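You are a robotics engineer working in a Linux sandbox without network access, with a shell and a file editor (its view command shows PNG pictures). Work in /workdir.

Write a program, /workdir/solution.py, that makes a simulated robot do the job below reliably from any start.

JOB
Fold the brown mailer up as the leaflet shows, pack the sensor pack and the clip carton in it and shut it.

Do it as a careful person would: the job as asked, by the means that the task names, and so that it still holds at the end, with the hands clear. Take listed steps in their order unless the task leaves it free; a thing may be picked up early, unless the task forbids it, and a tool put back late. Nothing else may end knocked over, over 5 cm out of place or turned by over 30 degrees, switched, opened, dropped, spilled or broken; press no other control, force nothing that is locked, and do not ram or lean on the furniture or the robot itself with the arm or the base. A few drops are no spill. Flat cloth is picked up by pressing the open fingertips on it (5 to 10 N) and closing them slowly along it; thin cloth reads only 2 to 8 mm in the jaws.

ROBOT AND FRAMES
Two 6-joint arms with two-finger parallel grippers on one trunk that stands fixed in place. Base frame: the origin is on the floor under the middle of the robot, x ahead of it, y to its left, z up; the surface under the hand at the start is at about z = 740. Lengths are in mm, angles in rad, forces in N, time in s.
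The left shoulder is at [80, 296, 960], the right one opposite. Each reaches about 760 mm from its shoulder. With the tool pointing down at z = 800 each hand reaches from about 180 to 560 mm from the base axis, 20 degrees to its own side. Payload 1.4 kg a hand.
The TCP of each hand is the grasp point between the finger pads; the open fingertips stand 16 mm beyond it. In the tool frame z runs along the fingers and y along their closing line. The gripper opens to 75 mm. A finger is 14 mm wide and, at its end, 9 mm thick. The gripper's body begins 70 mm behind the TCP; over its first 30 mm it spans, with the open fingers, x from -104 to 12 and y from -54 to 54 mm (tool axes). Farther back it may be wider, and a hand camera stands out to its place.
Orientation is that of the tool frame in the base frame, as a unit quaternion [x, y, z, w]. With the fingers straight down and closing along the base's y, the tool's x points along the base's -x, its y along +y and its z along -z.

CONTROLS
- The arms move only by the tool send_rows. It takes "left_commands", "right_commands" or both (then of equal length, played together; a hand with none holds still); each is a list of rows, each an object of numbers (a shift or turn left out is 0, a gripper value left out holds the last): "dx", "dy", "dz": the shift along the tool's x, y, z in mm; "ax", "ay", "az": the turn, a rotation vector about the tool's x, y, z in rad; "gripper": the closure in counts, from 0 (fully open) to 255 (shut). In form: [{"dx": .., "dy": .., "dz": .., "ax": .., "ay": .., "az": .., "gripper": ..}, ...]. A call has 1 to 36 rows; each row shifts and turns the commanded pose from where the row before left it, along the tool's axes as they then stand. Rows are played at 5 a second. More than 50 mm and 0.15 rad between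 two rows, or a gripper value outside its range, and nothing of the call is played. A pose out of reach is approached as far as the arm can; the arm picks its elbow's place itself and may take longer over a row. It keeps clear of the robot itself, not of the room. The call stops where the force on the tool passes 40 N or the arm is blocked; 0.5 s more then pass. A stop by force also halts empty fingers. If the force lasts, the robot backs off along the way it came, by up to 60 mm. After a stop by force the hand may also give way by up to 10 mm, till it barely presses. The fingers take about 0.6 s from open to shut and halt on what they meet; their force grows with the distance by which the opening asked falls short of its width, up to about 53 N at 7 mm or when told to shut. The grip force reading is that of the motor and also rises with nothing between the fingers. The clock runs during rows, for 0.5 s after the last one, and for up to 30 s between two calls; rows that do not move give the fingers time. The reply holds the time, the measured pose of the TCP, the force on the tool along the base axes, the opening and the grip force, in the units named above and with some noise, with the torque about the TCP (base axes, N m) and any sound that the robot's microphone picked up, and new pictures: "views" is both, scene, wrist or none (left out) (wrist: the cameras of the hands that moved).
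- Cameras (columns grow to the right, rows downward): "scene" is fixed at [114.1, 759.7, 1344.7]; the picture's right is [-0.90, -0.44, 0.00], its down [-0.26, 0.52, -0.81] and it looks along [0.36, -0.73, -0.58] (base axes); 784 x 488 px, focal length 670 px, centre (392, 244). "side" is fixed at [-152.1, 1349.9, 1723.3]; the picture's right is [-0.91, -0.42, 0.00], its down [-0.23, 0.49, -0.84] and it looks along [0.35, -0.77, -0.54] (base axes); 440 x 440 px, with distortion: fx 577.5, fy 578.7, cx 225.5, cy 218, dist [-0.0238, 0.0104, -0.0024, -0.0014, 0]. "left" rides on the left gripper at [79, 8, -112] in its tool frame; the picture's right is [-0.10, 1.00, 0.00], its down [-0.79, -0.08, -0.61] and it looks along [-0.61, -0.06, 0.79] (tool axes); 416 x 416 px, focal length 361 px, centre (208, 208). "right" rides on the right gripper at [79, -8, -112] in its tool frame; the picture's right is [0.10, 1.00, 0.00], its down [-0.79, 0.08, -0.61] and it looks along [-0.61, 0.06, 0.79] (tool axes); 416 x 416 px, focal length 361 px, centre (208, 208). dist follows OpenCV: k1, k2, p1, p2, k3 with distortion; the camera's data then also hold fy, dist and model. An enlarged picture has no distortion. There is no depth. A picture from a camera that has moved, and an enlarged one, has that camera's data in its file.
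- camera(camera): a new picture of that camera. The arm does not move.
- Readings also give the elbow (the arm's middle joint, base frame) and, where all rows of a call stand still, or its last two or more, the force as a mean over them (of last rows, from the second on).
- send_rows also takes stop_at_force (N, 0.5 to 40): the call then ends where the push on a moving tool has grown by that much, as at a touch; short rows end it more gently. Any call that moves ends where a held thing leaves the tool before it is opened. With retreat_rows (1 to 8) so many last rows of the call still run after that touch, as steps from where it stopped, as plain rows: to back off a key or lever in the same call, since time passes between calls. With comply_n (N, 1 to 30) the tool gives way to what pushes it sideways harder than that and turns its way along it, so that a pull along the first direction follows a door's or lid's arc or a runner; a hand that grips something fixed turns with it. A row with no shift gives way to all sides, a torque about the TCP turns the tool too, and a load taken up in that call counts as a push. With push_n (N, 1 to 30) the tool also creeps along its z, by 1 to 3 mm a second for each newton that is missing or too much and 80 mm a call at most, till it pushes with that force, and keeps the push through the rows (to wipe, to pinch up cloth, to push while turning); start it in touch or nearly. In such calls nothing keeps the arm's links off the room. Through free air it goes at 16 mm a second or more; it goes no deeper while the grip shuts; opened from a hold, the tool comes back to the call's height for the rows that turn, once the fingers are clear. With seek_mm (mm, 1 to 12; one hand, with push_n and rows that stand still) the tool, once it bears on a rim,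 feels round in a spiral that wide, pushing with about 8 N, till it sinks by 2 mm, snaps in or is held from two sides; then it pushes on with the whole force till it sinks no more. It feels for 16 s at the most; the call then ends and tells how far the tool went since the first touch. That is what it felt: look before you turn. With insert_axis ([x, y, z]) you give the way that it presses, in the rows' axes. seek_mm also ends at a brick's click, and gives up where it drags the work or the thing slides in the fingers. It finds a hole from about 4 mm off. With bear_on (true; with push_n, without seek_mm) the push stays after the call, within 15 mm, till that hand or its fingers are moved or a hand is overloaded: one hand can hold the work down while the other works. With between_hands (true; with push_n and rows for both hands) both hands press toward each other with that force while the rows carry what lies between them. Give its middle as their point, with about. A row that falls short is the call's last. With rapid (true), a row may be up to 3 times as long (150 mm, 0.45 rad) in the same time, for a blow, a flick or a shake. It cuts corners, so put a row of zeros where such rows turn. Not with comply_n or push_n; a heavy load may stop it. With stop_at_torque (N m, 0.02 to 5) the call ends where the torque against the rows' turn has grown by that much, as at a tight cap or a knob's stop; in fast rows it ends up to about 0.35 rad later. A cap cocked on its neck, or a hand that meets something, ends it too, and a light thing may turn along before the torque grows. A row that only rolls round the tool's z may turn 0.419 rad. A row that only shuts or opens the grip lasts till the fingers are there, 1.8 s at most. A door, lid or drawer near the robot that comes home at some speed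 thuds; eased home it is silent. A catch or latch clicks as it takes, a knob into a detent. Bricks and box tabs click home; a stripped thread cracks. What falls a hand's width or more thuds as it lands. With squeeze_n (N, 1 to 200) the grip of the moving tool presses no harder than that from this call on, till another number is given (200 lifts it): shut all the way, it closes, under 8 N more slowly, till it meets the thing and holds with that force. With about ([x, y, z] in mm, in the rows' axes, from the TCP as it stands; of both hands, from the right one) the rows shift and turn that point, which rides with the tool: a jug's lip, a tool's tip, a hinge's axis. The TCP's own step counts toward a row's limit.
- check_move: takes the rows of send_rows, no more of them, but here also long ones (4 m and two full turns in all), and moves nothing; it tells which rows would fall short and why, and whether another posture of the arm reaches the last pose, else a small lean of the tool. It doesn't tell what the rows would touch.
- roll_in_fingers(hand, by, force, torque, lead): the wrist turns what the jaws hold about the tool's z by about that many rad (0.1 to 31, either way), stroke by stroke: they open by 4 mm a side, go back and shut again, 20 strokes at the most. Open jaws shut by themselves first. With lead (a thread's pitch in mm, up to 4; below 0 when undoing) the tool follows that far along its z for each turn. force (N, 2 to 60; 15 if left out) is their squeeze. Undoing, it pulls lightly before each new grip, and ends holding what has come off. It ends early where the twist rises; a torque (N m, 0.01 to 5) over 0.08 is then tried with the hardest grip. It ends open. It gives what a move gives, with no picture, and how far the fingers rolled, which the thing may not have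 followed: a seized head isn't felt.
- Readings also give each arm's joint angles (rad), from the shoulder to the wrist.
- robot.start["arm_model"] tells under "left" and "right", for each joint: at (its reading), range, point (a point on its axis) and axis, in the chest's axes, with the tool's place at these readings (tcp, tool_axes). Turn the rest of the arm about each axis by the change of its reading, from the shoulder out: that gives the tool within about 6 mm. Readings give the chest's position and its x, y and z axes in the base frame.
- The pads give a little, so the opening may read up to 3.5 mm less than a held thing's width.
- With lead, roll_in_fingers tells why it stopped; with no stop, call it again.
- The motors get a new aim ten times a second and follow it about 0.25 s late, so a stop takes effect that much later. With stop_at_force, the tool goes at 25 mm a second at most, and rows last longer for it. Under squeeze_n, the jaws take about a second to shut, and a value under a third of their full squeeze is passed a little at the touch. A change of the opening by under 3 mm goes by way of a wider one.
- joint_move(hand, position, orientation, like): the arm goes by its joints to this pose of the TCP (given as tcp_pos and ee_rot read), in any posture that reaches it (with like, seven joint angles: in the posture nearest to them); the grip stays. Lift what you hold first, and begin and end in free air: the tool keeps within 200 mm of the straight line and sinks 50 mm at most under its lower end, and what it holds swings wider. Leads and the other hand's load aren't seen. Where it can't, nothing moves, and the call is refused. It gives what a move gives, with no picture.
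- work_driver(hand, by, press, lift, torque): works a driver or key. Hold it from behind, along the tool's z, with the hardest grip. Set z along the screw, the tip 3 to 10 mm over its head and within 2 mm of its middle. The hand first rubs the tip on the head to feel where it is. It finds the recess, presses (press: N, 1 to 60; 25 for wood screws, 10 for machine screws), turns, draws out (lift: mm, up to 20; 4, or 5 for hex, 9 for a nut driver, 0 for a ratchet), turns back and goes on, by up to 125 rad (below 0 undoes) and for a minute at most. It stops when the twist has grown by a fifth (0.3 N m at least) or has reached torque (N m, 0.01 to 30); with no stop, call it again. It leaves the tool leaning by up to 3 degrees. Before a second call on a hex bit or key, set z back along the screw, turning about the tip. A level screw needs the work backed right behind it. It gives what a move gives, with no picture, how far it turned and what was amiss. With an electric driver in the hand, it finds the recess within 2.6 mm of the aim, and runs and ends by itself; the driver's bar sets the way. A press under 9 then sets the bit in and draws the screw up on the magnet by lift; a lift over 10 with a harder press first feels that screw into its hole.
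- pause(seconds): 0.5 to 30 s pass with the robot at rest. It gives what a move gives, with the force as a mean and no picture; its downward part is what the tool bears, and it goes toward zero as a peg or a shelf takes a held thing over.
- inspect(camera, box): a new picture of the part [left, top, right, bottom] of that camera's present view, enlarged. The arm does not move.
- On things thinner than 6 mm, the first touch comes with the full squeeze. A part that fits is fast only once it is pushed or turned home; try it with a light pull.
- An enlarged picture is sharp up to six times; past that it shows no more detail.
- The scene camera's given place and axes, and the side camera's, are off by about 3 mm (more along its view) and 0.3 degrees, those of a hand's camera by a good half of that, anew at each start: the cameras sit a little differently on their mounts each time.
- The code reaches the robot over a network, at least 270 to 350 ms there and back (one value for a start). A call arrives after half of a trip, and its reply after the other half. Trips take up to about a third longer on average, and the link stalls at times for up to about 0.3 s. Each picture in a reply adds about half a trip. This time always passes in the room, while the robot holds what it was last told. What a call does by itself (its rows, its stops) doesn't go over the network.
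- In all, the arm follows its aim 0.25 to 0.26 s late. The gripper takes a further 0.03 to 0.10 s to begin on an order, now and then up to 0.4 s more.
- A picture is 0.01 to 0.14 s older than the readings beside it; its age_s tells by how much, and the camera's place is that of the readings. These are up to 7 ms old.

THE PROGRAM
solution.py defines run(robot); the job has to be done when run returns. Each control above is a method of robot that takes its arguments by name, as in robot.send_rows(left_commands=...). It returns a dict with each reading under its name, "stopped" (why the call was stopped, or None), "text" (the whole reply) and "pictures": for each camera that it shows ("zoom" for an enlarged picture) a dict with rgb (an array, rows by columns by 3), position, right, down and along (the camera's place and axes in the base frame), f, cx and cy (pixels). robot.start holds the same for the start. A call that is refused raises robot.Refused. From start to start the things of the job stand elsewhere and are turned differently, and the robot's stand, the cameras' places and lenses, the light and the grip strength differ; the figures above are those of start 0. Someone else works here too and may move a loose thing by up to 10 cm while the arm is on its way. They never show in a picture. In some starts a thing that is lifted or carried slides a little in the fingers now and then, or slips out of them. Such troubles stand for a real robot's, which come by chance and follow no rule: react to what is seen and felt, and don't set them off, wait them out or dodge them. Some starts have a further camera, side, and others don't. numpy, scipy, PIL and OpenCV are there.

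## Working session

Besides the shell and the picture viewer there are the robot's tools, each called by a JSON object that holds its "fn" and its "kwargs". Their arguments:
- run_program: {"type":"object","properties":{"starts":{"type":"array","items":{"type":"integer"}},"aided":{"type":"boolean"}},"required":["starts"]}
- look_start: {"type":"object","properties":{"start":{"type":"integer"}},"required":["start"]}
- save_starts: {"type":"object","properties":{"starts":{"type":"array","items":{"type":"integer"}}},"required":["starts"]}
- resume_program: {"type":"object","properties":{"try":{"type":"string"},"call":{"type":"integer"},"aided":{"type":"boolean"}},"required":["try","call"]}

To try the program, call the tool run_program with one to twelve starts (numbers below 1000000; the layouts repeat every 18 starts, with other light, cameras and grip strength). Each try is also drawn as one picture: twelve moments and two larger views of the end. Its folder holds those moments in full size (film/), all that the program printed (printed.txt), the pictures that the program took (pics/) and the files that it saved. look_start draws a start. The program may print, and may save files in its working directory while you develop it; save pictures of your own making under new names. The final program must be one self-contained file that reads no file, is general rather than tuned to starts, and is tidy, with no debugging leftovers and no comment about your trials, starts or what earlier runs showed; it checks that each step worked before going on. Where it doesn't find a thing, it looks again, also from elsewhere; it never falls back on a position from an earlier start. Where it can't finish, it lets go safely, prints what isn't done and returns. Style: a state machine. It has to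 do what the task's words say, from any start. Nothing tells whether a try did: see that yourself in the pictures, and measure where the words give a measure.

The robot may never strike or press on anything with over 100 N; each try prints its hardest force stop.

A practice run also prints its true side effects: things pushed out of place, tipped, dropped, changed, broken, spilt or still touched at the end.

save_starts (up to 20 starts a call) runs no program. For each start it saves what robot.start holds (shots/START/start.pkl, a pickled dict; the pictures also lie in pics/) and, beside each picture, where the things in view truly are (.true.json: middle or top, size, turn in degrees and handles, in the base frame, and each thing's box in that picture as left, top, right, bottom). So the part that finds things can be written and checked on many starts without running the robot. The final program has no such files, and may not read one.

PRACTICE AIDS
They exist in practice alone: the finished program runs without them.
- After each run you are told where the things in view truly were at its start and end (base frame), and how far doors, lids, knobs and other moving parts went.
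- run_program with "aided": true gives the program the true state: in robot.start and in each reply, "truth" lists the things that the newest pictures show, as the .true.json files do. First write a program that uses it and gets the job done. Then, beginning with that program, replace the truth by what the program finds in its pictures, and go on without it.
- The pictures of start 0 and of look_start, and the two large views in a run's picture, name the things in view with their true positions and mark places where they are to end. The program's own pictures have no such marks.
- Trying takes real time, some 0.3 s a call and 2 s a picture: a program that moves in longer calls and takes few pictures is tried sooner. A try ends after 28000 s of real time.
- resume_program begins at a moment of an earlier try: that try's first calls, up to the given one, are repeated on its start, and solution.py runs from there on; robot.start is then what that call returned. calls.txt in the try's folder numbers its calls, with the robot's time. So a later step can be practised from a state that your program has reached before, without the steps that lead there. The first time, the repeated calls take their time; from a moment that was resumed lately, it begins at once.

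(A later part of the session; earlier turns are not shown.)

```bash
cd /workdir && cat dev/kin.py dev/model.py dev/arms.py
```

```text
import cv2
import numpy as np
from functools import lru_cache
from itertools import product
from scipy.spatial.distance import cdist
from scipy.spatial.transform import Rotation
SIDE = {'left': 1.0, 'right': -1.0}
Q_LO = np.array([-2.583, -1.536, 0.035, -1.536, 0.035, -2.059])
Q_HI = np.array([3.019, 2.059, 3.054, 1.536, 3.107, 2.059])
Q_REF = np.array([0, 0, np.pi / 2, np.pi / 2, np.pi / 2, 0])
LINK_MASS = np.array([0, 1.47, 0.98, 0.47, 0.4, 0.7])
DOWN = np.diag([-1.0, 1.0, -1.0])
def unit(v):
    v = np.asarray(v, float)
    return v / np.linalg.norm(v)
def rot(v):
    return cv2.Rodrigues(np.array(v, float))[0]
def rotvec(R):
    return Rotation.from_matrix(R).as_rotvec()
def rot_z(a):
    c, s = np.cos(a), np.sin(a)
    return np.array([[c, -s, 0], [s, c, 0], [0, 0, 1.0]])
def chain(hand, q):
    s = SIDE[hand]
    pts = np.array([[60, 0, 919.1], [80, 0, 960], [80, 0, 1224], [325, 0, 1284], [325, 0, 1210], [325, 0, 1174.7], [281, 0, 1043.7]], float)
    pts[:, 1] = 300 * s
    axes = np.array([[0, 0, -s], [0, 1, 0], [0, 1, 0], [0, 1, 0], [s, 0, 0], [0, 0, s]], float)
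    R = DOWN.copy()
    for j in range(6):
        turn = rot(axes[j] * (q[j] - Q_REF[j]))
        pts[j + 1:] = (pts[j + 1:] - pts[j]) @ turn.T + pts[j]
        axes[j + 1:] = axes[j + 1:] @ turn.T
        R = turn @ R
    return pts, axes, R
def fk(hand, q):
    pts, _, R = chain(hand, q)
    return pts[6], R
def ik(hand, p, R):
    """Joint angles for a tool pose and how far inside the joints' ranges they lie (rad; below 0: out of reach)."""
    s = SIDE[hand]
    w = p - R @ [44.0, 0, 166.3] - [60, 300 * s, 960]
    yaw = np.arctan2(w[1], w[0])
    T = rot_z(-yaw) @ R
    z = T[:, 2]
    pitch = np.arctan2(-z[0], -z[2])
    lean = np.arcsin(np.clip(z[1], -1, 1))
    rest = (rot([0, pitch, 0]) @ rot([lean, 0, 0])).T @ T @ DOWN.T
    roll = np.arctan2(rest[1, 0], rest[0, 0])
    r = np.hypot(w[0], w[1]) - 20 + 74 * np.sin(pitch)
    h = w[2] + 74 * np.cos(pitch)
    a, b, d = 264.0, np.hypot(245, 60), np.hypot(r, h)
    bend = np.arccos(np.clip((d * d - a * a - b * b) / (2 * a * b), -1, 1))
    q2 = np.arctan2(r, h) - np.arctan2(b * np.sin(bend), a + b * np.cos(bend))
    q3 = bend + np.arctan2(60, 245)
    q = np.array([-s * yaw, q2, q3, pitch + np.pi - q2 - q3, np.pi / 2 + s * lean, s * roll])
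    return q, min((q - Q_LO).min(), (Q_HI - q).min(), (a + b - d) / 100)
def tool(azimuth, tilt=0.0, roll=0.0):
    """Fingers down, leaning by tilt so that they point toward azimuth; roll is about the vertical before the lean (degrees)."""
    az, t, r = np.radians([azimuth, tilt, roll])
    return rot_z(az) @ rot([0, -t, 0]) @ rot_z(r) @ DOWN
@lru_cache
def tool_balls(opening):
    half = opening / 2
    parts = [((0, y, 8), (-4, y + 10 * np.sign(y), -55), 7.5) for y in (-half - 3, half + 3)]
    parts += [((-8, y, 0), (-90, y + 8 * np.sign(y), -58), 8) for y in (-half - 4, half + 4)]
    parts += [((x, -max(32, half + 3), -78), (x, max(32, half + 3), -78), 15) for x in (-6, -48, -88)]
    parts += [((-44, 0, -100), (-44, 0, -175), 31), ((-85, 0, -95), (-85, 0, -100), 15), ((0, 0, -120), (82, 0, -118), 12), ((82, 0, -116), (84, 0, -118), 19)]
    return np.vstack([np.linspace(a, b, 7) for a, b, _ in parts]), np.repeat([r for _, _, r in parts], 7)
def arm_balls(hand, p, R, opening=0.0):
    """The gripper and the arm behind it as balls: centres and radii."""
    pts, axes, _ = chain(hand, ik(hand, p, R)[0])
    out = axes[4] * SIDE[hand]
    links = [np.linspace(a, b, 7) for a, b in ((pts[4] + 35 * out, pts[4] + 62 * out), (pts[3], pts[4]), (pts[2], pts[3]))]
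    C, r = tool_balls(opening)
    return np.vstack([p + C @ R.T] + links), np.r_[r, np.repeat([45, 50, 45], 7)]
def ball_gap(a, b):
    return (cdist(a[0], b[0]) - a[1][:, None] - b[1]).min()
def arm_gap(left, right):
    return ball_gap(arm_balls('left', *left), arm_balls('right', *right))
def weight_torque(hand, q):
    pts, axes, R = chain(hand, q)
    centres = np.vstack([pts[0], (pts[1:4] + pts[2:5]) / 2, pts[5], pts[6] + R @ [-40, 0, -90]])
    arms = np.cumsum((LINK_MASS[:, None] * centres)[::-1], 0)[::-1] - np.cumsum(LINK_MASS[::-1])[::-1, None] * pts[:6]
    return (axes * np.cross(arms / 1000, [0, 0, -9.81])).sum(1)
def base_pose(hand, error):
    """The turn and shift by which an arm's foot stands off its nominal place."""
    foot, turn = np.array([60, 300 * SIDE[hand], 919.0]), rot(error[9:])
    return turn, foot + error[6:9] - turn @ foot
def true_fk(hand, q, error):
    (p, R), (turn, shift) = fk(hand, q + error[:6]), base_pose(hand, error)
    return shift + turn @ p, turn @ R
def true_ik(hand, p, R, error):
    turn, shift = base_pose(hand, error)
    return ik(hand, turn.T @ (p - shift), turn.T @ R)[0] - error[:6]
import cv2
TABLE_Z = 740.0
CARD = 1.7
def _panels():
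    arc = [(10 * np.cos(a), -111.3 + 10 * np.sin(a)) for a in np.linspace(0, np.pi, 6)]
    corner = [(51.5 + 22 * np.cos(a), 246.3 + 22 * np.sin(a)) for a in np.linspace(0, np.pi / 2, 5)]
    out = {
        'base': (None, None, None, [(85.7, -53.5), (85.7, 53.5), (-85.7, 53.5), (-85.7, -53.5)]),
        'front': ('base', (0, -53.5), (-1, 0), [(83.3, -111.3), (83.3, -53.5), (-83.3, -53.5), (-83.3, -111.3)] + arc[::-1]),
        'back': ('base', (0, 53.5), (1, 0), [(83.3, 53.5), (83.3, 111.4), (-83.3, 111.4), (-83.3, 53.5)]),
        'lid': ('back', (0, 111.4), (1, 0), [(77.6, 111.4), (77.6, 216.2), (-77.6, 216.2), (-77.6, 111.4)]),
        'tuck': ('lid', (0, 216.2), (1, 0), [(73.5, 216.2)] + corner + [(-x, y) for x, y in corner[::-1]] + [(-73.5, 216.2)]),
    }
    ear = [(83.3, 55.5), (129.5, 55.5), (133, 59.5), (133, 93.5), (108.5, 107.5), (83.3, 109.5)]
    for tag, s in (('R', 1), ('L', -1)):
        side = {
            'front_ear': ('front', 83.3, [(x, -y) for x, y in ear[::-1]]),
            'back_ear': ('back', 83.3, ear),
            'outer': ('base', 85.7, [(85.7, -54.3), (143.8, -54.3), (143.8, 54.3), (85.7, 54.3)]),
            'top': ('outer' + tag, 143.8, [(143.8, -51.3), (148.8, -51.1), (148.8, 51.1), (143.8, 51.3)]),
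            'inner': ('top' + tag, 148.8, [(148.8, -51.1), (205, -48.5), (205, 48.5), (148.8, 51.1)]),
            'wing': ('lid', 77.6, [(77.6, 113), (88, 115), (103, 125), (116, 140.5), (127.3, 158), (127.3, 194), (77.6, 211)]),
        }
        for name, (parent, x, outline) in side.items():
            out[name + tag] = (parent, (s * x, 0), (0, -s), [(s * u, v) for u, v in outline][::s])
    return {k: (p, h and np.array([*h, 1.0]), a and np.array([*a, 0.0]), np.array(o, float)) for k, (p, h, a, o) in out.items()}
PANELS = _panels()
SLOTS = [np.array([(x - 1.6, y - 11.2), (x - 1.6, y + 11.2), (x + 1.6, y + 11.2), (x + 1.6, y - 11.2)]) for x in (-80.8, 80.8) for y in (-27.8, 27.8)]
def inside(poly, pts):
    a, b = poly, np.roll(poly, -1, 0)
    x, y = pts[..., 0, None], pts[..., 1, None]
    cross = ((a[:, 1] > y) != (b[:, 1] > y)) & (x < (b[:, 0] - a[:, 0]) * (y - a[:, 1]) / (b[:, 1] - a[:, 1] + 1e-12) + a[:, 0])
    return cross.sum(-1) % 2 == 1
def rim(poly, gap):
    pts, normals = [], []
    for a, b in zip(poly, np.roll(poly, -1, 0)):
        n = max(1, int(round(np.linalg.norm(b - a) / gap)))
        t = unit(b - a)
        pts += [a + (b - a) * (i + 0.5) / n for i in range(n)]
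        normals += [(t[1], -t[0])] * n
    return np.array(pts), np.array(normals)
def flat_rim(gap=5.0):
    P, N = [], []
    for name, (_, _, _, poly) in PANELS.items():
        p, n = rim(poly, gap)
        free = ~np.any([inside(o[3], p + 4 * n) for o in PANELS.values()], 0)
        P.append(p[free]); N.append(n[free])
    return np.vstack(P), np.vstack(N)
def project(pic, P, pose=None):
    c, R = pose if pose is not None else cam_pose(pic)
    d = (P - c) @ R
    z = np.maximum(d[..., 2], 1.0)
    return np.stack([pic['cx'] + pic['f'] * d[..., 0] / z, pic['cy'] + pic['f'] * d[..., 1] / z], -1)
def cam_pose(pic):
    R = np.array([pic['right'], pic['down'], pic['along']], float).T
    return np.array(pic['position'], float), Rotation.from_matrix(R).as_matrix()
def warmth(rgb):
    f = cv2.GaussianBlur(rgb.astype(np.float32), (0, 0), 0.7)
    return (f[..., 0] - f[..., 2]) / (f[..., 0] + f[..., 2] + 30)
def sample(img, uv):
    uv = (uv - 0.5).astype(np.float32)
    flat = uv.reshape(-1, uv.shape[-2], 2) if uv.ndim > 2 else uv[None]
    return cv2.remap(img, flat[..., 0], flat[..., 1], cv2.INTER_LINEAR, borderValue=np.nan).reshape(uv.shape[:-1] + img.shape[2:])


def heading(v):
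    return np.degrees(np.arctan2(v[1], v[0]))


def wrap(degrees):
    return (degrees + 180) % 360 - 180


class Mailer:
    """Where the mailer lies and how far each panel is folded (degrees)."""

    def __init__(self, centre=(0, 0), yaw=0.0):
        self.centre, self.yaw = np.array([centre[0], centre[1], TABLE_Z]), yaw
        self.angle = {name: 0.0 for name in PANELS}

    def axes(self):
        return rot_z(np.radians(self.yaw))

    def at(self, x, y, z=0.0):
        return self.centre + self.axes() @ [x, y, z]

    def way(self, x, y, z=0.0):
        return self.axes() @ [x, y, z]

    def local(self, p):
        return (p - self.centre) @ self.axes()

    def frames(self):
        """For each panel, the turn and shift that take its flat outline to its place in the room."""
        out = {'base': (self.axes(), self.centre)}
        for name, (parent, hinge, axis, _) in PANELS.items():
            if parent:
                R, t = out[parent]
                turn = rot(axis * np.radians(self.angle[name]))
                out[name] = R @ turn, t + R @ (hinge - turn @ hinge)
        return out

    def on(self, name, x, y, z=1.0):
        R, t = self.frames()[name]
        return t + R @ [x, y, z]

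    def folded(self, **angles):
        other = Mailer(self.centre, self.yaw)
        other.angle = {**self.angle, **angles}
        return other

    def cloud(self, skip=()):
        """Points all over the raised parts of the card."""
        pts = np.vstack([t + PANEL_POINTS[name] @ R.T for name, (R, t) in self.frames().items() if name not in skip])
        return pts[pts[:, 2] > TABLE_Z + 4]


def panel_points(outline, gap=10.0):
    grid = np.stack(np.meshgrid(*[np.arange(a + gap / 2, b, gap) for a, b in zip(outline.min(0), outline.max(0))]), -1).reshape(-1, 2)
    pts = np.vstack([rim(outline, 0.7 * gap)[0], grid[inside(outline, grid)]])
    return np.c_[pts, np.ones(len(pts))]


PANEL_POINTS = {name: panel_points(panel[3]) for name, panel in PANELS.items()}
RIMS = {name: [np.c_[part, np.full(len(part), z)] for part, z in zip(rim(panel[3], 3.5), (1.0, 0.0))] for name, panel in PANELS.items()}
RIM_PANEL = np.concatenate([[name] * len(pts) for name, (pts, _) in RIMS.items()])
from dataclasses import dataclass, replace
STIFFNESS = np.array([80, 80, 80, 10, 10, 10.0])
FRICTION_LAG = np.radians([0.15, 0.45, 0.4, 0.25, 0.14, 0.16])
FLEX = 0.1
TIP = (0.0, 0.0, 16.0)
UP = np.array([0, 0, 1.0])
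OTHER = {'left': 'right', 'right': 'left'}
ROW_KEYS = ('dx', 'dy', 'dz', 'ax', 'ay', 'az')


class Snag(Exception):
    """A step did not go as planned."""


@dataclass
class Way:
    """The tool's point `at` lies at `p` and pushes with `push`; with `opening`, the fingers follow along."""
    p: np.ndarray
    R: np.ndarray
    push: np.ndarray = (0.0, 0.0, 0.0)
    at: np.ndarray = TIP
    opening: float = None

    def tcp(self):
        return self.p - self.R @ self.at

    def shifted(self, by, push=(0.0, 0.0, 0.0)):
        return replace(self, p=self.p + by, push=push)

    def toward(self, other, u):
        start = self.tcp() + self.R @ other.at
        R = self.R @ rot(u * rotvec(self.R.T @ other.R))
        opening = None if None in (self.opening, other.opening) else (1 - u) * self.opening + u * other.opening
        return Way(start + u * (other.p - start), R, (1 - u) * np.array(self.push) + u * np.array(other.push), other.at, opening)


def rest_way(hand):
    return Way(np.array([300, 340 * SIDE[hand], 930.0]), DOWN)


def joint_line(hand, start, end):
    a, b = (ik(hand, w.tcp(), w.R)[0] for w in (start, end))
    n = int(np.abs((b - a) / [0.08, 0.08, 0.08, 0.12, 0.12, 0.13]).max()) + 1
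    return [Way(*fk(hand, a + (b - a) * (k + 1) / n), at=(0, 0, 0)) for k in range(n - 1)] + [end]


class Hands:
    """Moves the tools in true coordinates, allowing for joint offsets, softness and friction."""

    def __init__(self, robot):
        self.robot, self.reply = robot, robot.start
        self.offset = {h: np.zeros(12) for h in SIDE}
        self.command, self.goal, self.lag = {}, {}, {}
        self.opening = {h: self.gap(h) for h in SIDE}
        for hand in SIDE:
            self.resync(hand)

    def reading(self, hand):
        return np.array(self.reply[hand + '_tcp_pos'], float), Rotation.from_quat(self.reply[hand + '_ee_rot']).as_matrix()

    def joints(self, hand):
        """The joint angles with their flex under weight and load, but without their offsets."""
        q = ik(hand, *self.reading(hand))[0]
        return q + FLEX * (weight_torque(hand, q) / STIFFNESS + q - ik(hand, *self.command[hand])[0])

    def pose(self, hand):
        return true_fk(hand, self.joints(hand), self.offset[hand])

    def point(self, hand, at=TIP):
        p, R = self.pose(hand)
        return p + R @ at

    def gap(self, hand):
        return self.reply[hand + '_finger_gap']

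    def resync(self, hand):
        self.command[hand] = self.reading(hand)
        self.goal[hand] = Way(self.point(hand), self.pose(hand)[1])
        self.lag[hand] = np.zeros(6)

    def _aim(self, hand, way, slow):
        before, q = (true_ik(hand, w.tcp(), w.R, self.offset[hand]) for w in (self.goal[hand], way))
        self.lag[hand] = np.clip(self.lag[hand] + 2 * (q - before), -FRICTION_LAG, FRICTION_LAG)
        self.goal[hand] = replace(way, opening=None)
        pts, axes, _ = chain(hand, q)
        torque = np.cross(axes, pts[6] + way.R @ way.at - pts[:6]) @ way.push / 1000
        give = ((1 + FLEX) * torque - FLEX * weight_torque(hand, q)) / STIFFNESS
        return fk(hand, q + slow * self.lag[hand] + give)

    def _play(self, paths, slow, settle=0, **options):
        rows = {h: [] for h in paths}
        for ways in zip(*paths.values()):
            steps = {}
            for hand, way in zip(paths, ways):
                (p0, R0), (p1, R1) = self.command[hand], self._aim(hand, way, slow)
                steps[hand] = R0.T @ (p1 - p0), rotvec(R0.T @ R1)
                self.command[hand] = p1, R1
            n = max(int(max(np.linalg.norm(d) / 49, np.linalg.norm(a) / 0.149)) + 1 for d, a in steps.values())
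            for hand, (d, a) in steps.items():
                rows[hand] += [dict(zip(ROW_KEYS, np.r_[rot(a * i / n).T @ d / n, a / n].tolist())) for i in range(n)]
            for hand, way in zip(paths, ways):
                if way.opening is not None and abs(way.opening - self.opening[hand]) > 3.2:
                    rows[hand][-1].update(self._closure(hand, way.opening))
        self._send({h: r + [{'dx': 0.0}] * settle for h, r in rows.items()}, **options)

    def _send(self, rows, **options):
        for i in range(0, max(map(len, rows.values())), 36):
            self.reply = self.robot.send_rows(**{h + '_commands': r[i:i + 36] for h, r in rows.items()}, **options)
            if self.reply['stopped'] or 'out of reach' in self.reply['text']:
                for hand in rows:
                    self.resync(hand)
                raise Snag('the arm was stopped: %s' % (self.reply['stopped'] or 'a pose was out of reach'))

    def move(self, step=6.0, settle=0, **ways):
        """Straight lines through the given ways, `step` mm a row; two hands go in time with each other."""
        ways = {h: w if isinstance(w, list) else [w] for h, w in ways.items()}
        paths, last = {h: [] for h in ways}, {h: replace(self.goal[h], opening=self.opening[h]) for h in ways}
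        for i in range(max(map(len, ways.values()))):
            nxt = {h: w[min(i, len(w) - 1)] for h, w in ways.items()}
            need = [[np.linalg.norm(w.p - last[h].toward(w, 0).p) / step, np.linalg.norm(rotvec(last[h].R.T @ w.R)) / min(0.12, step / 80),
                     np.linalg.norm(np.subtract(w.push, last[h].push)) / 2.5,
                     0 if None in (w.opening, last[h].opening) else abs(w.opening - last[h].opening) / step] for h, w in nxt.items()]
            n = max(1, int(np.ceil(np.max(need) - 0.01)))
            for hand, way in nxt.items():
                paths[hand] += [last[hand].toward(way, (k + 1) / n) for k in range(n)]
            last = nxt
        self._play(paths, step <= 15, settle)

    def swing(self, hand, *ways):
        """A quick move through free air, straight in the joints from each pose to the next."""
        legs = zip((self.goal[hand],) + ways, ways)
        self._play({hand: [w for a, b in legs for w in joint_line(hand, a, b) + [b]]}, False)

    def recalibrate(self, hand, offset):
        self.offset[hand] = offset
        self.goal[hand] = Way(self.point(hand), self.pose(hand)[1])

    def wait(self, seconds):
        self.reply = self.robot.pause(seconds=seconds)

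    def picture(self, *hands):
        self._send({h: [{'dx': 0.0}] * 2 for h in hands}, views='wrist')
        return self.reply['pictures']

    def _closure(self, hand, opening):
        self.opening[hand] = opening
        return {'gripper': float(np.clip(255 * (1 - opening / 75), 0, 255))}

    def grip(self, squeeze=200, **openings):
        self._send({h: [self._closure(h, w)] for h, w in openings.items()}, squeeze_n=squeeze)
```

```bash
cd /workdir && cat dev/skills.py
```

```text
PLATFORM = (165.0, 865.0)
LEAFLET_X = 585.0
CREASE_STIFFNESS = 0.0135
SIGN = {'R': 1.0, 'L': -1.0}
HAND_AT = {'R': 'right', 'L': 'left'}


def tool_gap(way, opening, cloud):
    """The least distance from the gripper, apart from its very tips, to these points."""
    x, y, z = ((cloud - way.tcp()) @ way.R).T
    s, y = 16 - z, np.abs(y)
    parts = ((16 - s, s - 81, x - 7, -(x + 7 + s) / 1.41, y - opening / 2 - np.interp(s, (25, 81), (9, 29)), opening / 2 - y if opening else -y - 99),
             (81 - s, s - 118, x - 12, -x - 104, y - max(45, opening / 2 + 17)),
             (103 - s, s - 230, np.hypot(x + 44, y) - 32),
             (112 - s, s - 160, -x, x - 103, y - 28))
    return min(np.max(part, 0).min() for part in parts)


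def room(hand, way, opening=0.0, card=None, other=()):
    """How much room (mm) a pose leaves to the joints' ends, the robot, the table, the card and the other arm."""
    margin = 250 * ik(hand, way.tcp(), way.R)[1]
    if margin < 0:
        return margin - 100
    C, r = arm_balls(hand, way.tcp(), way.R, opening)
    clear = np.linalg.norm(C - way.tcp() - way.R @ TIP, axis=1) > 42 + opening / 5
    gaps = [margin, (np.hypot(np.maximum(C[:, 0] - PLATFORM[0], 0), np.maximum(C[:, 2] - PLATFORM[1], 0)) - r).min(),
            2 * (C[:, 2] - r - TABLE_Z)[clear].min(), (LEAFLET_X + 0.3 * (C[:, 2] - TABLE_Z) - C[:, 0] - r).min() + 10]
    if card is not None and len(card):
        gaps += [2 * tool_gap(way, opening, card), (cdist(C[-21:], card).min(1) - r[-21:]).min()]
    return min(gaps + [ball_gap((C, r), balls) - 5 for balls in other])


def best(options, score):
    """The option with the highest score, and that score."""
    return max(((option, score(option)) for option in options), key=lambda pair: pair[1])


def support(R, direction):
    """The point of the shut fingertips that leads when they move in this direction."""
    x, y, _ = np.tanh(8 * (direction @ R))
    return np.array([7 * x, 9 * y, 16.0])


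def sole(R):
    return support(R, -UP)


class Flap:
    """A panel turning on its crease, seen in the section that lies `along` mm from the middle of the crease."""

    def __init__(self, box, name, along=0.0, length=None):
        parent, hinge, axis, outline = PANELS[name]
        R, t = box.frames()[parent]
        out = np.cross(UP, axis)
        span = outline[np.abs((outline - hinge[:2]) @ out[:2]) < 1] @ np.abs(axis[:2])
        self.name, self.hinge = name, t + R @ (hinge + np.abs(axis) * (span.mean() + along))
        self.out, self.up = R @ out, R[:, 2]
        self.length = length or ((outline - hinge[:2]) @ out[:2]).max()
        self.stiffness, self.rest = CREASE_STIFFNESS * np.ptp(span), box.angle[name]

    def moment(self, angle):
        return self.stiffness * np.clip(angle - self.rest, 0, 0.45 * angle + 4)

    def ray(self, angle):
        return np.cos(np.radians(angle)) * self.out + np.sin(np.radians(angle)) * self.up

    def angle_at(self, point):
        d = point - self.hinge
        return np.degrees(np.arctan2(d @ self.up, d @ self.out) + 1 / np.hypot(d @ self.up, d @ self.out))

    def turn(self, tilt, roll=90, skew=0):
        """The tool with the flat of its fingers toward the crease, leaning away from it by tilt and along it by skew."""
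        return rot(np.radians(skew) * self.out) @ tool(heading(-self.out), tilt, roll)

    def face(self, R, angle, radius, load=1.0, bite=0.0):
        """The fingertips on the panel's outer face; while it is flatter than the fingers, its edge lies on their flat."""
        normal = self.ray(angle + 90)
        if normal @ R[:, 2] < 0:
            at = support(R, -self.out) - (self.length - radius) * UP
            return Way(self.hinge + self.length * self.ray(angle), R, load * self.moment(angle) / self.length * normal, at)
        at = support(R, normal - 0.5 * self.out * (angle < 90))
        return Way(self.hinge + radius * self.ray(angle) - normal, R, load * self.moment(angle) / radius * (normal - bite * self.ray(angle)), at)

    def arc(self, R, start, end, radius, load=1.0, bite=0.0):
        angles = np.linspace(start, end, int(abs(end - start) / 12) + 2)
        return [self.face(R, a, radius, load, bite) for a in angles]

    def edge(self, R, angle, beyond=0.0, down=0.0, inward=0.0):
        """The fingertips against the panel's free edge."""
        push = -down * UP - inward * self.ray(angle) + self.moment(angle) / self.length * self.ray(angle + 90)
        return Way(self.hinge + (self.length + beyond) * self.ray(angle) - UP, R, push, support(R, -self.out))


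def linkage_push(point, creases, moments, axis):
    """The force at a point that gives these moments (N mm) at two parallel creases."""
    levers = np.cross(axis, point - np.array(creases))
    return levers.T @ np.linalg.solve(levers @ levers.T + 40 * np.eye(2), moments)


def wall_grasp(box, x, roll, skew, raised=0.0, lean=0.0):
    """The pinch on the upright front wall, with the base raised about the back crease and the wall leaning back."""
    crease = box.at(x, 53.5 - 107 * np.cos(np.radians(raised)), 1 + 107 * np.sin(np.radians(raised)))
    turn = rot(np.radians(-lean) * box.way(1, 0))
    return Way(crease + 30 * turn @ UP, turn @ tool(box.yaw + roll, skew))


class Job:
    def __init__(self, hands, eyes):
        self.hands, self.eyes = hands, eyes

    def travel(self, hand, way):
        """Brings a hand to a pose by the shortest way that clears the mailer and the other arm."""
        start, other = self.hands.goal[hand].shifted(0), self.hands.goal[OTHER[hand]]
        card, balls = self.eyes.box.cloud(), [arm_balls(OTHER[hand], other.tcp(), other.R, self.hands.gap(OTHER[hand]))]
        def rooms(ways):
            return [room(hand, w, self.hands.gap(hand), card, balls) for w in ways]
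        def backed(w, height, along):
            back = unit(UP - along * w.R[:, 2])
            return w.shifted(max(0, TABLE_Z + height - (w.tcp() + w.R @ TIP)[2]) / back[2] * back)
        need, found = min(rooms([start, way]) + [35]) - 3, []
        for height, along in [(0, 0)] + list(product((90, 130, 170, 210, 250), (0, 3))):
            route = [backed(start, height, along), backed(way, height, along), way] if height else [way]
            found.append((min(rooms([w for a, b in zip([start] + route, route) for w in joint_line(hand, a, b)])), route))
            if found[-1][0] > need:
                break
        score, route = max(found, key=lambda pair: pair[0])
        if score < 8: print('tight', hand, round(score), round(need), way.p)
        self.hands.swing(hand, *route)

    def rest(self, *hands):
        for hand in hands or SIDE:
            if np.linalg.norm(self.hands.goal[hand].p - rest_way(hand).p) > 20:
                self.travel(hand, rest_way(hand))

    def survey(self):
        """Finds the flat blank, and with it the arms' offsets."""
        hands, eyes = self.hands, self.eyes
        hands.grip(left=0, right=0)
        views = []
        for hand, s in SIDE.items():
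            self.rest(OTHER[hand])
            self.travel(hand, looking_at(np.array([420, 50 + 30 * s, TABLE_Z]), tool(-45 * s, 0, 0), 400))
            views += eyes.hand_views(hand)
        self.rest()
        views += eyes.fixed_views()
        box, score = eyes.search_blank(views)
        quality = eyes.align(views, box, (45, 35, 25, 16, 10, 6, 4), calibrate=True)
        print('first', box.centre, box.yaw, score, quality)
        for hand in SIDE:
            for way in calibration_ways(hand, box):
                hands.swing(hand, way)
                views += eyes.hand_views(hand)
            self.rest(hand)
        quality = eyes.align(views, box, (16, 10, 6, 4, 3, 3), calibrate=True)
        print('then', box.centre, box.yaw, quality)
        eyes.box = box
        return views

    def touch_down(self, hand, way, force, height=70):
        """Sets the fingertips down from above and keeps them pressed; tells how much higher than expected they met something."""
        self.travel(hand, way.shifted(height * UP))
        self.hands.move(20, **{hand: way.shifted(18 * UP)})
        self.hands.move(5, settle=1, **{hand: [way.shifted(-3 * UP), way.shifted(-2 * UP, -force * UP)]})
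        return self.hands.point(hand, sole(way.R))[2] - (way.tcp() + way.R @ sole(way.R))[2]

    def rise(self, hand, by=70):
        goal = self.hands.goal[hand]
        self.hands.move(6, **{hand: [goal.shifted(0), goal.shifted(10 * UP)]})
        self.hands.move(25, **{hand: goal.shifted(by * UP)})

    def holding_way(self, hand, points, work, card=None):
        """The roomiest way to press on one of these points while the other hand goes through `work`."""
        other = [arm_balls(OTHER[hand], w.tcp(), w.R) for w in work]
        turns = [tool(azimuth, tilt, roll) for azimuth in range(-150, 151, 25) for tilt in (15, 30, 45) for roll in (-90, -45, 0, 45, 90)]
        return best((Way(p, R, at=sole(R)) for p in points for R in turns), lambda w: min(40, room(hand, w, 0, card, other)) + 10 * -w.R[2, 2])

    def pry(self, hand, flap, R, to, preload):
        """Raises the edge of a flat flap by friction, while the other hand holds the blank."""
        level = self.touch_down(hand, flap.edge(R, 0, 12), 3, 50)
        flap.hinge = flap.hinge + level * UP
        self.hands.move(3, settle=1, **{hand: [flap.edge(R, 0, 0, 3, 3), flap.edge(R, 0, 0, 3, 5.5)]})
        say('edge %.1f' % level, hand)
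        self.hands.move(2, **{hand: [flap.edge(R, 0, 0, 0, preload + 0.5), flap.edge(R, 500 / flap.length, 0, 0, preload)]})
        self.hands.move(flap.length / 15, **{hand: [flap.edge(R, a, 0, 0, preload) for a in np.linspace(12, to, 5)]})
        say('pried', hand)
        self.hands.move(10, **{hand: self.hands.goal[hand].shifted(0.8 * flap.length ** 0.5 * 8 * flap.out)})

    def pinch(self, hand, box, x, roll, skew):
        """Takes hold of the raised front wall and sets it upright."""
        hands, lean = self.hands, box.angle['front'] - 90
        way = wall_grasp(box, x, roll, skew, 0, np.clip(lean, -25, 10))
        way = way.shifted(box.way(0, 1) * (box.local(box.on('front', x, -93))[1] - box.local(way.tcp())[1]))
        hands.grip(**{hand: 55})
        self.travel(hand, way.shifted(-55 * way.R[:, 2]))
        hands.move(10, settle=1, **{hand: way})
        hands.grip(30, **{hand: 0})
        hands.move(8, **{hand: wall_grasp(box, x, roll, skew)})
        say('pinched', hand)

    def let_go(self, hand):
        self.hands.grip(**{hand: 40})
        self.hands.move(12, **{hand: self.hands.goal[hand].shifted(-50 * self.hands.goal[hand].R[:, 2])})
        self.rest(hand)
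        self.hands.grip(**{hand: 0})

    def carry(self, goal):
        """Takes the mailer by its front wall and sets it down at the goal's pose, taking hold anew where a wrist runs out."""
        for _ in range(4):
            box = self.eyes.see()
            turn = wrap(goal.yaw - box.yaw)
            if abs(turn) < 5 and np.linalg.norm(goal.centre - box.centre) < 12:
                return
            poses = [Mailer(box.centre + u * (goal.centre - box.centre), box.yaw + u * turn) for u in np.linspace(0, 1, 11)]
            def reach(plan):
                hand, grasp = plan[0], plan[1:]
                rooms = np.minimum.accumulate([min(room(hand, wall_grasp(b, *grasp).shifted(h * UP), 30) for h in (0, 50)) for b in poses])
                count = (rooms > 18).sum()
                return count + min(rooms[count - 1], 50) / 60 - abs(plan[3]) / 500
            plan, count = best(product(SIDE, (-40, 40), (0, 180), (-15, 0, 15, 30)), reach)
            if count < 2:
                raise Snag('the front wall is out of reach')
            hand, ways = plan[0], [wall_grasp(b, *plan[1:]) for b in poses[:int(count)]]
            print(plan, count)
            self.pinch(hand, box, *plan[1:])
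            self.hands.move(12, settle=2, **{hand: [w.shifted(3 * UP) for w in ways] + ways[-1:]})
            fake(tuple(poses[int(count) - 1].centre[:2]), poses[int(count) - 1].yaw); say('carried', hand)
            self.let_go(hand)

    def fold_back_wall(self):
        """Holds the back wall down and swings the base up against it."""
        hands, box = self.hands, self.eyes.see()
        def arc(start, end, load=1.0):
            ways = []
            for a in np.linspace(start, end, int(abs(end - start) / 10) + 2):
                way = wall_grasp(box, 0, 180, 35, a, 25 * max(0, a - 85) / 63)
                ray, normal = (box.way(0, -np.cos(np.radians(t)), np.sin(np.radians(t))) for t in (a, a + 90))
                ways.append(way.shifted(0, load * (0.022 * a * normal - np.interp(a, (30, 85, 110, 150), (0, 7.5, 7.5, 3.5)) * ray)))
            return ways
        upright = np.array([box.at(x, 53.5 + z / 8, z) for x in range(-200, 201, 10) for z in range(5, 110, 10)])
        hold, score = self.holding_way('right', [box.at(x, 85, 2) for x in (-40, 0, 40)], arc(0, 95)[::2], upright)
        print(score, hold.R[:, 2])
        self.pinch('left', box, 0, 180, 35)
        self.touch_down('right', hold, 10)
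        hands.move(8, settle=1, left=arc(0, 95))
        say(95, 'left')
        self.rise('right', 15)
        hands.move(20, right=hands.goal['right'].shifted(box.way(0, 120, 30)))
        self.rest('right')
        hands.move(6, settle=1, left=arc(95, 148))
        say(148, 'left')
        hands.wait(3)
        hands.move(8, settle=1, left=arc(148, 70, 0.5))
        hands.move(8, settle=1, left=arc(70, 0, 0) + [wall_grasp(box, 0, 180, 35, 0, 25).shifted(0, -2 * UP)])
        hands.move(8, settle=1, left=wall_grasp(box, 0, 180, 35, 0, -15))
        self.eyes.box = box.folded(back=72, front=42)
        self.let_go('left')

    def lean_lid_back(self):
        """Creases the lid backward, out of the hands' way, and with it pushes the back wall far past the upright."""
        hands, box = self.hands, self.eyes.see()
        def grasp(back, lid, moments=(0, 0)):
            shape = box.folded(back=back, lid=lid)
            turn, crease = rot(np.radians(-min(42, 90 - back - lid)) * box.way(1, 0)), shape.on('lid', 0, 216.2)
            push = linkage_push(crease, [shape.on('back', 0, y) for y in (53.5, 111.4)], moments, box.way(1, 0))
            return Way(crease + 14 * turn @ UP, turn @ tool(box.yaw + 180, 35), push)
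        def through(*marks):
            marks = np.array(marks, float)
            return [grasp(m[0], m[1], m[2:]) for a, b in zip(marks, marks[1:]) for m in np.linspace(a, b, 4)[1:]]
        start, rest = grasp(box.angle['back'], box.angle['lid']), box.angle['back']
        fold = through((rest, 0, 0, 0), (rest - 8, -10, -30, -25), (rest + 12, -45, 20, -55), (115, -72, 100, -80), (140, -80, 150, -85), (158, -84, 260, -90))
        hold, score = self.holding_way('left', [box.at(x, -32, 2) for x in (-50, 0, 50)], fold[::2], np.vstack([box.cloud(), box.folded(back=158, lid=-84).cloud()]))
        print(score, hold.R[:, 2], min(room('right', w) for w in fold))
        self.touch_down('left', hold, 10)
        hands.grip(right=55)
        self.travel('right', start.shifted(-70 * start.R[:, 2]))
        hands.move(12, settle=1, right=start)
        hands.grip(30, right=0)
        say('tuck', 'right')
        for i in (0, 3, 6, 9, 12):
            hands.move(5, settle=1, right=fold[i:i + 3]); say(i, 'right')
        hands.wait(8)
        hands.move(8, settle=1, right=through((158, -84, 100, -50), (120, -70, 50, -40), (86, -44, 0, 0))); say('up', 'right')
        self.eyes.box = box.folded(back=85, lid=-44)
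        self.let_go('right')
        self.rise('left')
        self.rest()

    def fold_front_wall(self, hand='left'):
        """Folds the raised front wall on past the upright, so far that it springs back to it."""
        hands, box = self.hands, self.eyes.see()
        wall = Flap(box, 'front', -35)
        roll, score = best((90, -90), lambda r: min(room(hand, w) for w in wall.arc(wall.turn(45, r), 45, 150, 44)))
        R = wall.turn(45, roll)
        hold, sh = self.holding_way(OTHER[hand], [box.at(x, y, 2) for y in (0, 10) for x in (60, 40)], wall.arc(R, 45, 120, 44)[::2], np.vstack([box.cloud(), box.folded(front=120).cloud()]))
        print(score, sh, hold.R[:, 2])
        self.touch_down(OTHER[hand], hold, 9)
        start = wall.face(R, wall.rest, 44, 0)
        self.travel(hand, start.shifted(40 * wall.out + 30 * UP))
        hands.move(12, **{hand: start.shifted(10 * wall.out)})
        hands.move(5, settle=1, **{hand: wall.arc(R, wall.rest, 125, 44, 1, 0.3)})
        say(125, hand)
        self.rise(OTHER[hand], 100)
        self.rest(OTHER[hand])
        hands.move(4, settle=1, **{hand: [wall.face(R, a, r, 1, 0.6) for a, r in ((135, 42), (150, 38))]})
        say(wall.angle_at(hands.point(hand, hands.goal[hand].at)), hand)
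        hands.move(4, settle=1, **{hand: hands.goal[hand].shifted(0, -7 * UP)})
        say(wall.angle_at(hands.point(hand, hands.goal[hand].at)), hand)
        hands.wait(8)
        hands.move(6, **{hand: wall.arc(R, 150, 80, 44, 0)})
        hands.move(12, **{hand: hands.goal[hand].shifted(30 * wall.out + 50 * UP)})
        self.rest()

    def fold_ears(self, side):
        """Folds both ears of one side so far round that they spring back to the side's crease.

        The other hand presses on the base with open fingers, which also keep the walls from leaning in."""
        hands, box, hand, s = self.hands, self.eyes.see(), HAND_AT[side], SIGN[side]
        R = tool(box.yaw + 90 + 90 * s, 46)
        def contact(ear, angle, radius, off=0.0):
            normal = ear.ray(angle + 90)
            return Way(ear.hinge + radius * ear.ray(angle) - (1 + off) * normal, R, (not off) * 0.7 * ear.moment(angle) / radius * normal, support(R, normal))
        hold = tool(box.yaw + 90 - 90 * s, 25)
        hands.grip(**{OTHER[hand]: 69})
        self.touch_down(OTHER[hand], Way(box.at(-45 * s, 0, 2), hold, at=(7, 0, 16)), 9)
        for wall, along in (('back', -15), ('front', 15)):
            name = wall + '_ear' + side
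            first, ear = (Flap(b, name, along) for b in (box, box.folded(**{wall: 85})))
            start = contact(first, first.rest, 44, 12)
            self.travel(hand, start.shifted(box.way(35 * s, 0, 25)))
            hands.move(15, **{hand: [start.shifted(box.way(30 * s, 0, 0)), start]})
            sweep = [contact(ear, a, np.interp(a, (0, 80), (42, 31))) for a in np.linspace(ear.rest, 158, 13)]
            hands.move(6, settle=1, **{hand: sweep[:7]})
            say('half', hand)
            hands.move(6, settle=1, **{hand: sweep[7:]})
            say('ear', hand)
            hands.move(8, **{hand: [contact(ear, a, 31, 0.1) for a in (140, 120, 100, 80)] + [contact(ear, 70, 31, 8)]})
            hands.move(20, **{hand: hands.goal[hand].shifted(box.way(45 * s, 0, 45))})
            box = self.eyes.box = box.folded(**{name: 87})
        self.rise(OTHER[hand], 90)
        self.rest()
        hands.grip(**{OTHER[hand]: 0})

    def right_walls(self, side):
        """Presses one side's ears down onto the base, which stands the front and back walls upright."""
        hands, hand, s = self.hands, HAND_AT[side], SIGN[side]
        for wall, d in (('back', 1), ('front', -1)):
            box = self.eyes.see()
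            def press(angle, force):
                return Way(box.folded(**{wall: angle}).on(wall + '_ear' + side, s * 121, d * 100.5), tool(box.yaw + 90), -force * UP, (-7 * d, 0, 16))
            ways = [press(a, f) for a, f in zip(np.linspace(box.angle[wall], 92, 4), (0, 1.5, 2.5, 4))]
            self.travel(hand, ways[0].shifted(30 * UP))
            hands.move(5, settle=2, **{hand: ways})
            say(wall, hand)
            hands.move(5, **{hand: [press(88, 0), press(82, 0).shifted(12 * UP)]})
            hands.move(15, **{hand: hands.goal[hand].shifted(30 * UP)})
            say('off')

    def raise_side(self, side):
        box, hand, s = self.eyes.see(), HAND_AT[side], SIGN[side]
        panel = Flap(box, 'inner' + side)
        R = panel.turn(-8, -90 * s)
        rolling = self.rolling_ways(side, box.folded(**{'top' + side: 12, 'inner' + side: 12}))
        hold, score = self.holding_way(OTHER[hand], [box.at(s * x, 0, 2) for x in (-10, -30)], [panel.edge(R, 60)] + rolling[:9:2], box.cloud())
        print(score, box.local(hold.p), hold.R[:, 2], R[:, 0])
        self.touch_down(OTHER[hand], hold, 11)
        self.pry(hand, panel, R, 62, 3)
        say('off')

    def rolling_ways(self, side, box):
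        s = SIGN[side]
        def contact(outer, curl, lean, opening=None):
            top = min(0.8 * curl, 100)
            shape = box.folded(**{'outer' + side: outer, 'top' + side: top, 'inner' + side: curl - top})
            R, normal = rot(box.way(0, s * np.radians(lean))) @ tool(box.yaw + 90), shape.frames()['inner' + side][0][:, 2]
            inward, steep = np.sign(box.way(-s, 0) @ R[:, 1]), normal @ R[:, 2] > 0
            point = shape.on('inner' + side, s * (192 if steep else 205), 0, 0)
            if opening is None:
                opening = (s * (box.local(shape.on('outer' + side, s * 120, 0, 0)) - box.local(point))[0]) / np.cos(np.radians(lean))
            at = (0, inward * (opening / 2 + 4.5) + 4.5 * np.tanh(8 * normal @ R[:, 1]), 16 if steep else 1)
            creases, moments = [shape.on('outer' + side, s * x, 0) for x in (85.7, 143.8)], (0.66 * outer + 6, 0.62 * top + 6)
            push = linkage_push(point, creases, moments, box.way(0, -s)) * min(1, outer / 40) if outer + curl < 160 else -2 * UP
            return Way(point, R, push, at, opening)
        outer, curl = box.angle['outer' + side], box.angle['top' + side] + box.angle['inner' + side]
        marks = [(outer, curl, 42, 0), (outer + 12, curl + 8, 42, 0), (28, 36, 42, 0), (42, 42, 42, 30), (54, 48, 42, 64), (68, 58, 42, 64),
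                 (80, 70, 42, 64), (86, 82, 36), (89, 94, 27), (90, 108, 14), (90, 124, 0), (90, 140, 0)]
        return [contact(*m) for m in marks]

    def roll_side(self, side):
        """Pushes the side panel up and over the ears, and closes the fingers on the double wall."""
        hands, box, hand, s = self.hands, self.eyes.see(), HAND_AT[side], SIGN[side]
        ways = self.rolling_ways(side, box)
        print([round(w.opening) for w in ways])
        self.travel(hand, ways[0].shifted(box.way(30 * s, 0, 10)))
        hands.move(10, **{hand: ways[0].shifted(box.way(10 * s, 0, 0))})
        hands.move(5, settle=1, **{hand: ways[:5]}); say(5, hand)
        hands.move(5, settle=1, **{hand: ways[5:7]}); say(7, hand)
        hands.move(5, settle=1, **{hand: ways[7:9]}); say(9, hand)
        self.rise(OTHER[hand], 90)
        self.rest(OTHER[hand])
        hands.move(4, settle=1, **{hand: ways[9:]}); say(11, hand)
        grasp = Way(box.at(83.3 * s, 0, 26), tool(box.yaw + 90), opening=7)
        hands.move(4, settle=1, **{hand: ways[-1].toward(grasp, 0.6)}); say(18, hand)
        hands.move(4, settle=1, **{hand: grasp}); say(7, hand)
        zoom((s * 60, 0, 50), 150)
        hands.grip(20, **{hand: 0}); say('shut', hand)
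        grasp.opening = None
        hands.move(4, settle=2, **{hand: grasp.shifted(0, -6 * UP)}); say('down', hand)
        hands.move(4, settle=2, **{hand: grasp})
        hands.grip(**{hand: 30}); say('open', hand)
        self.rise(hand)
        self.rest()
```

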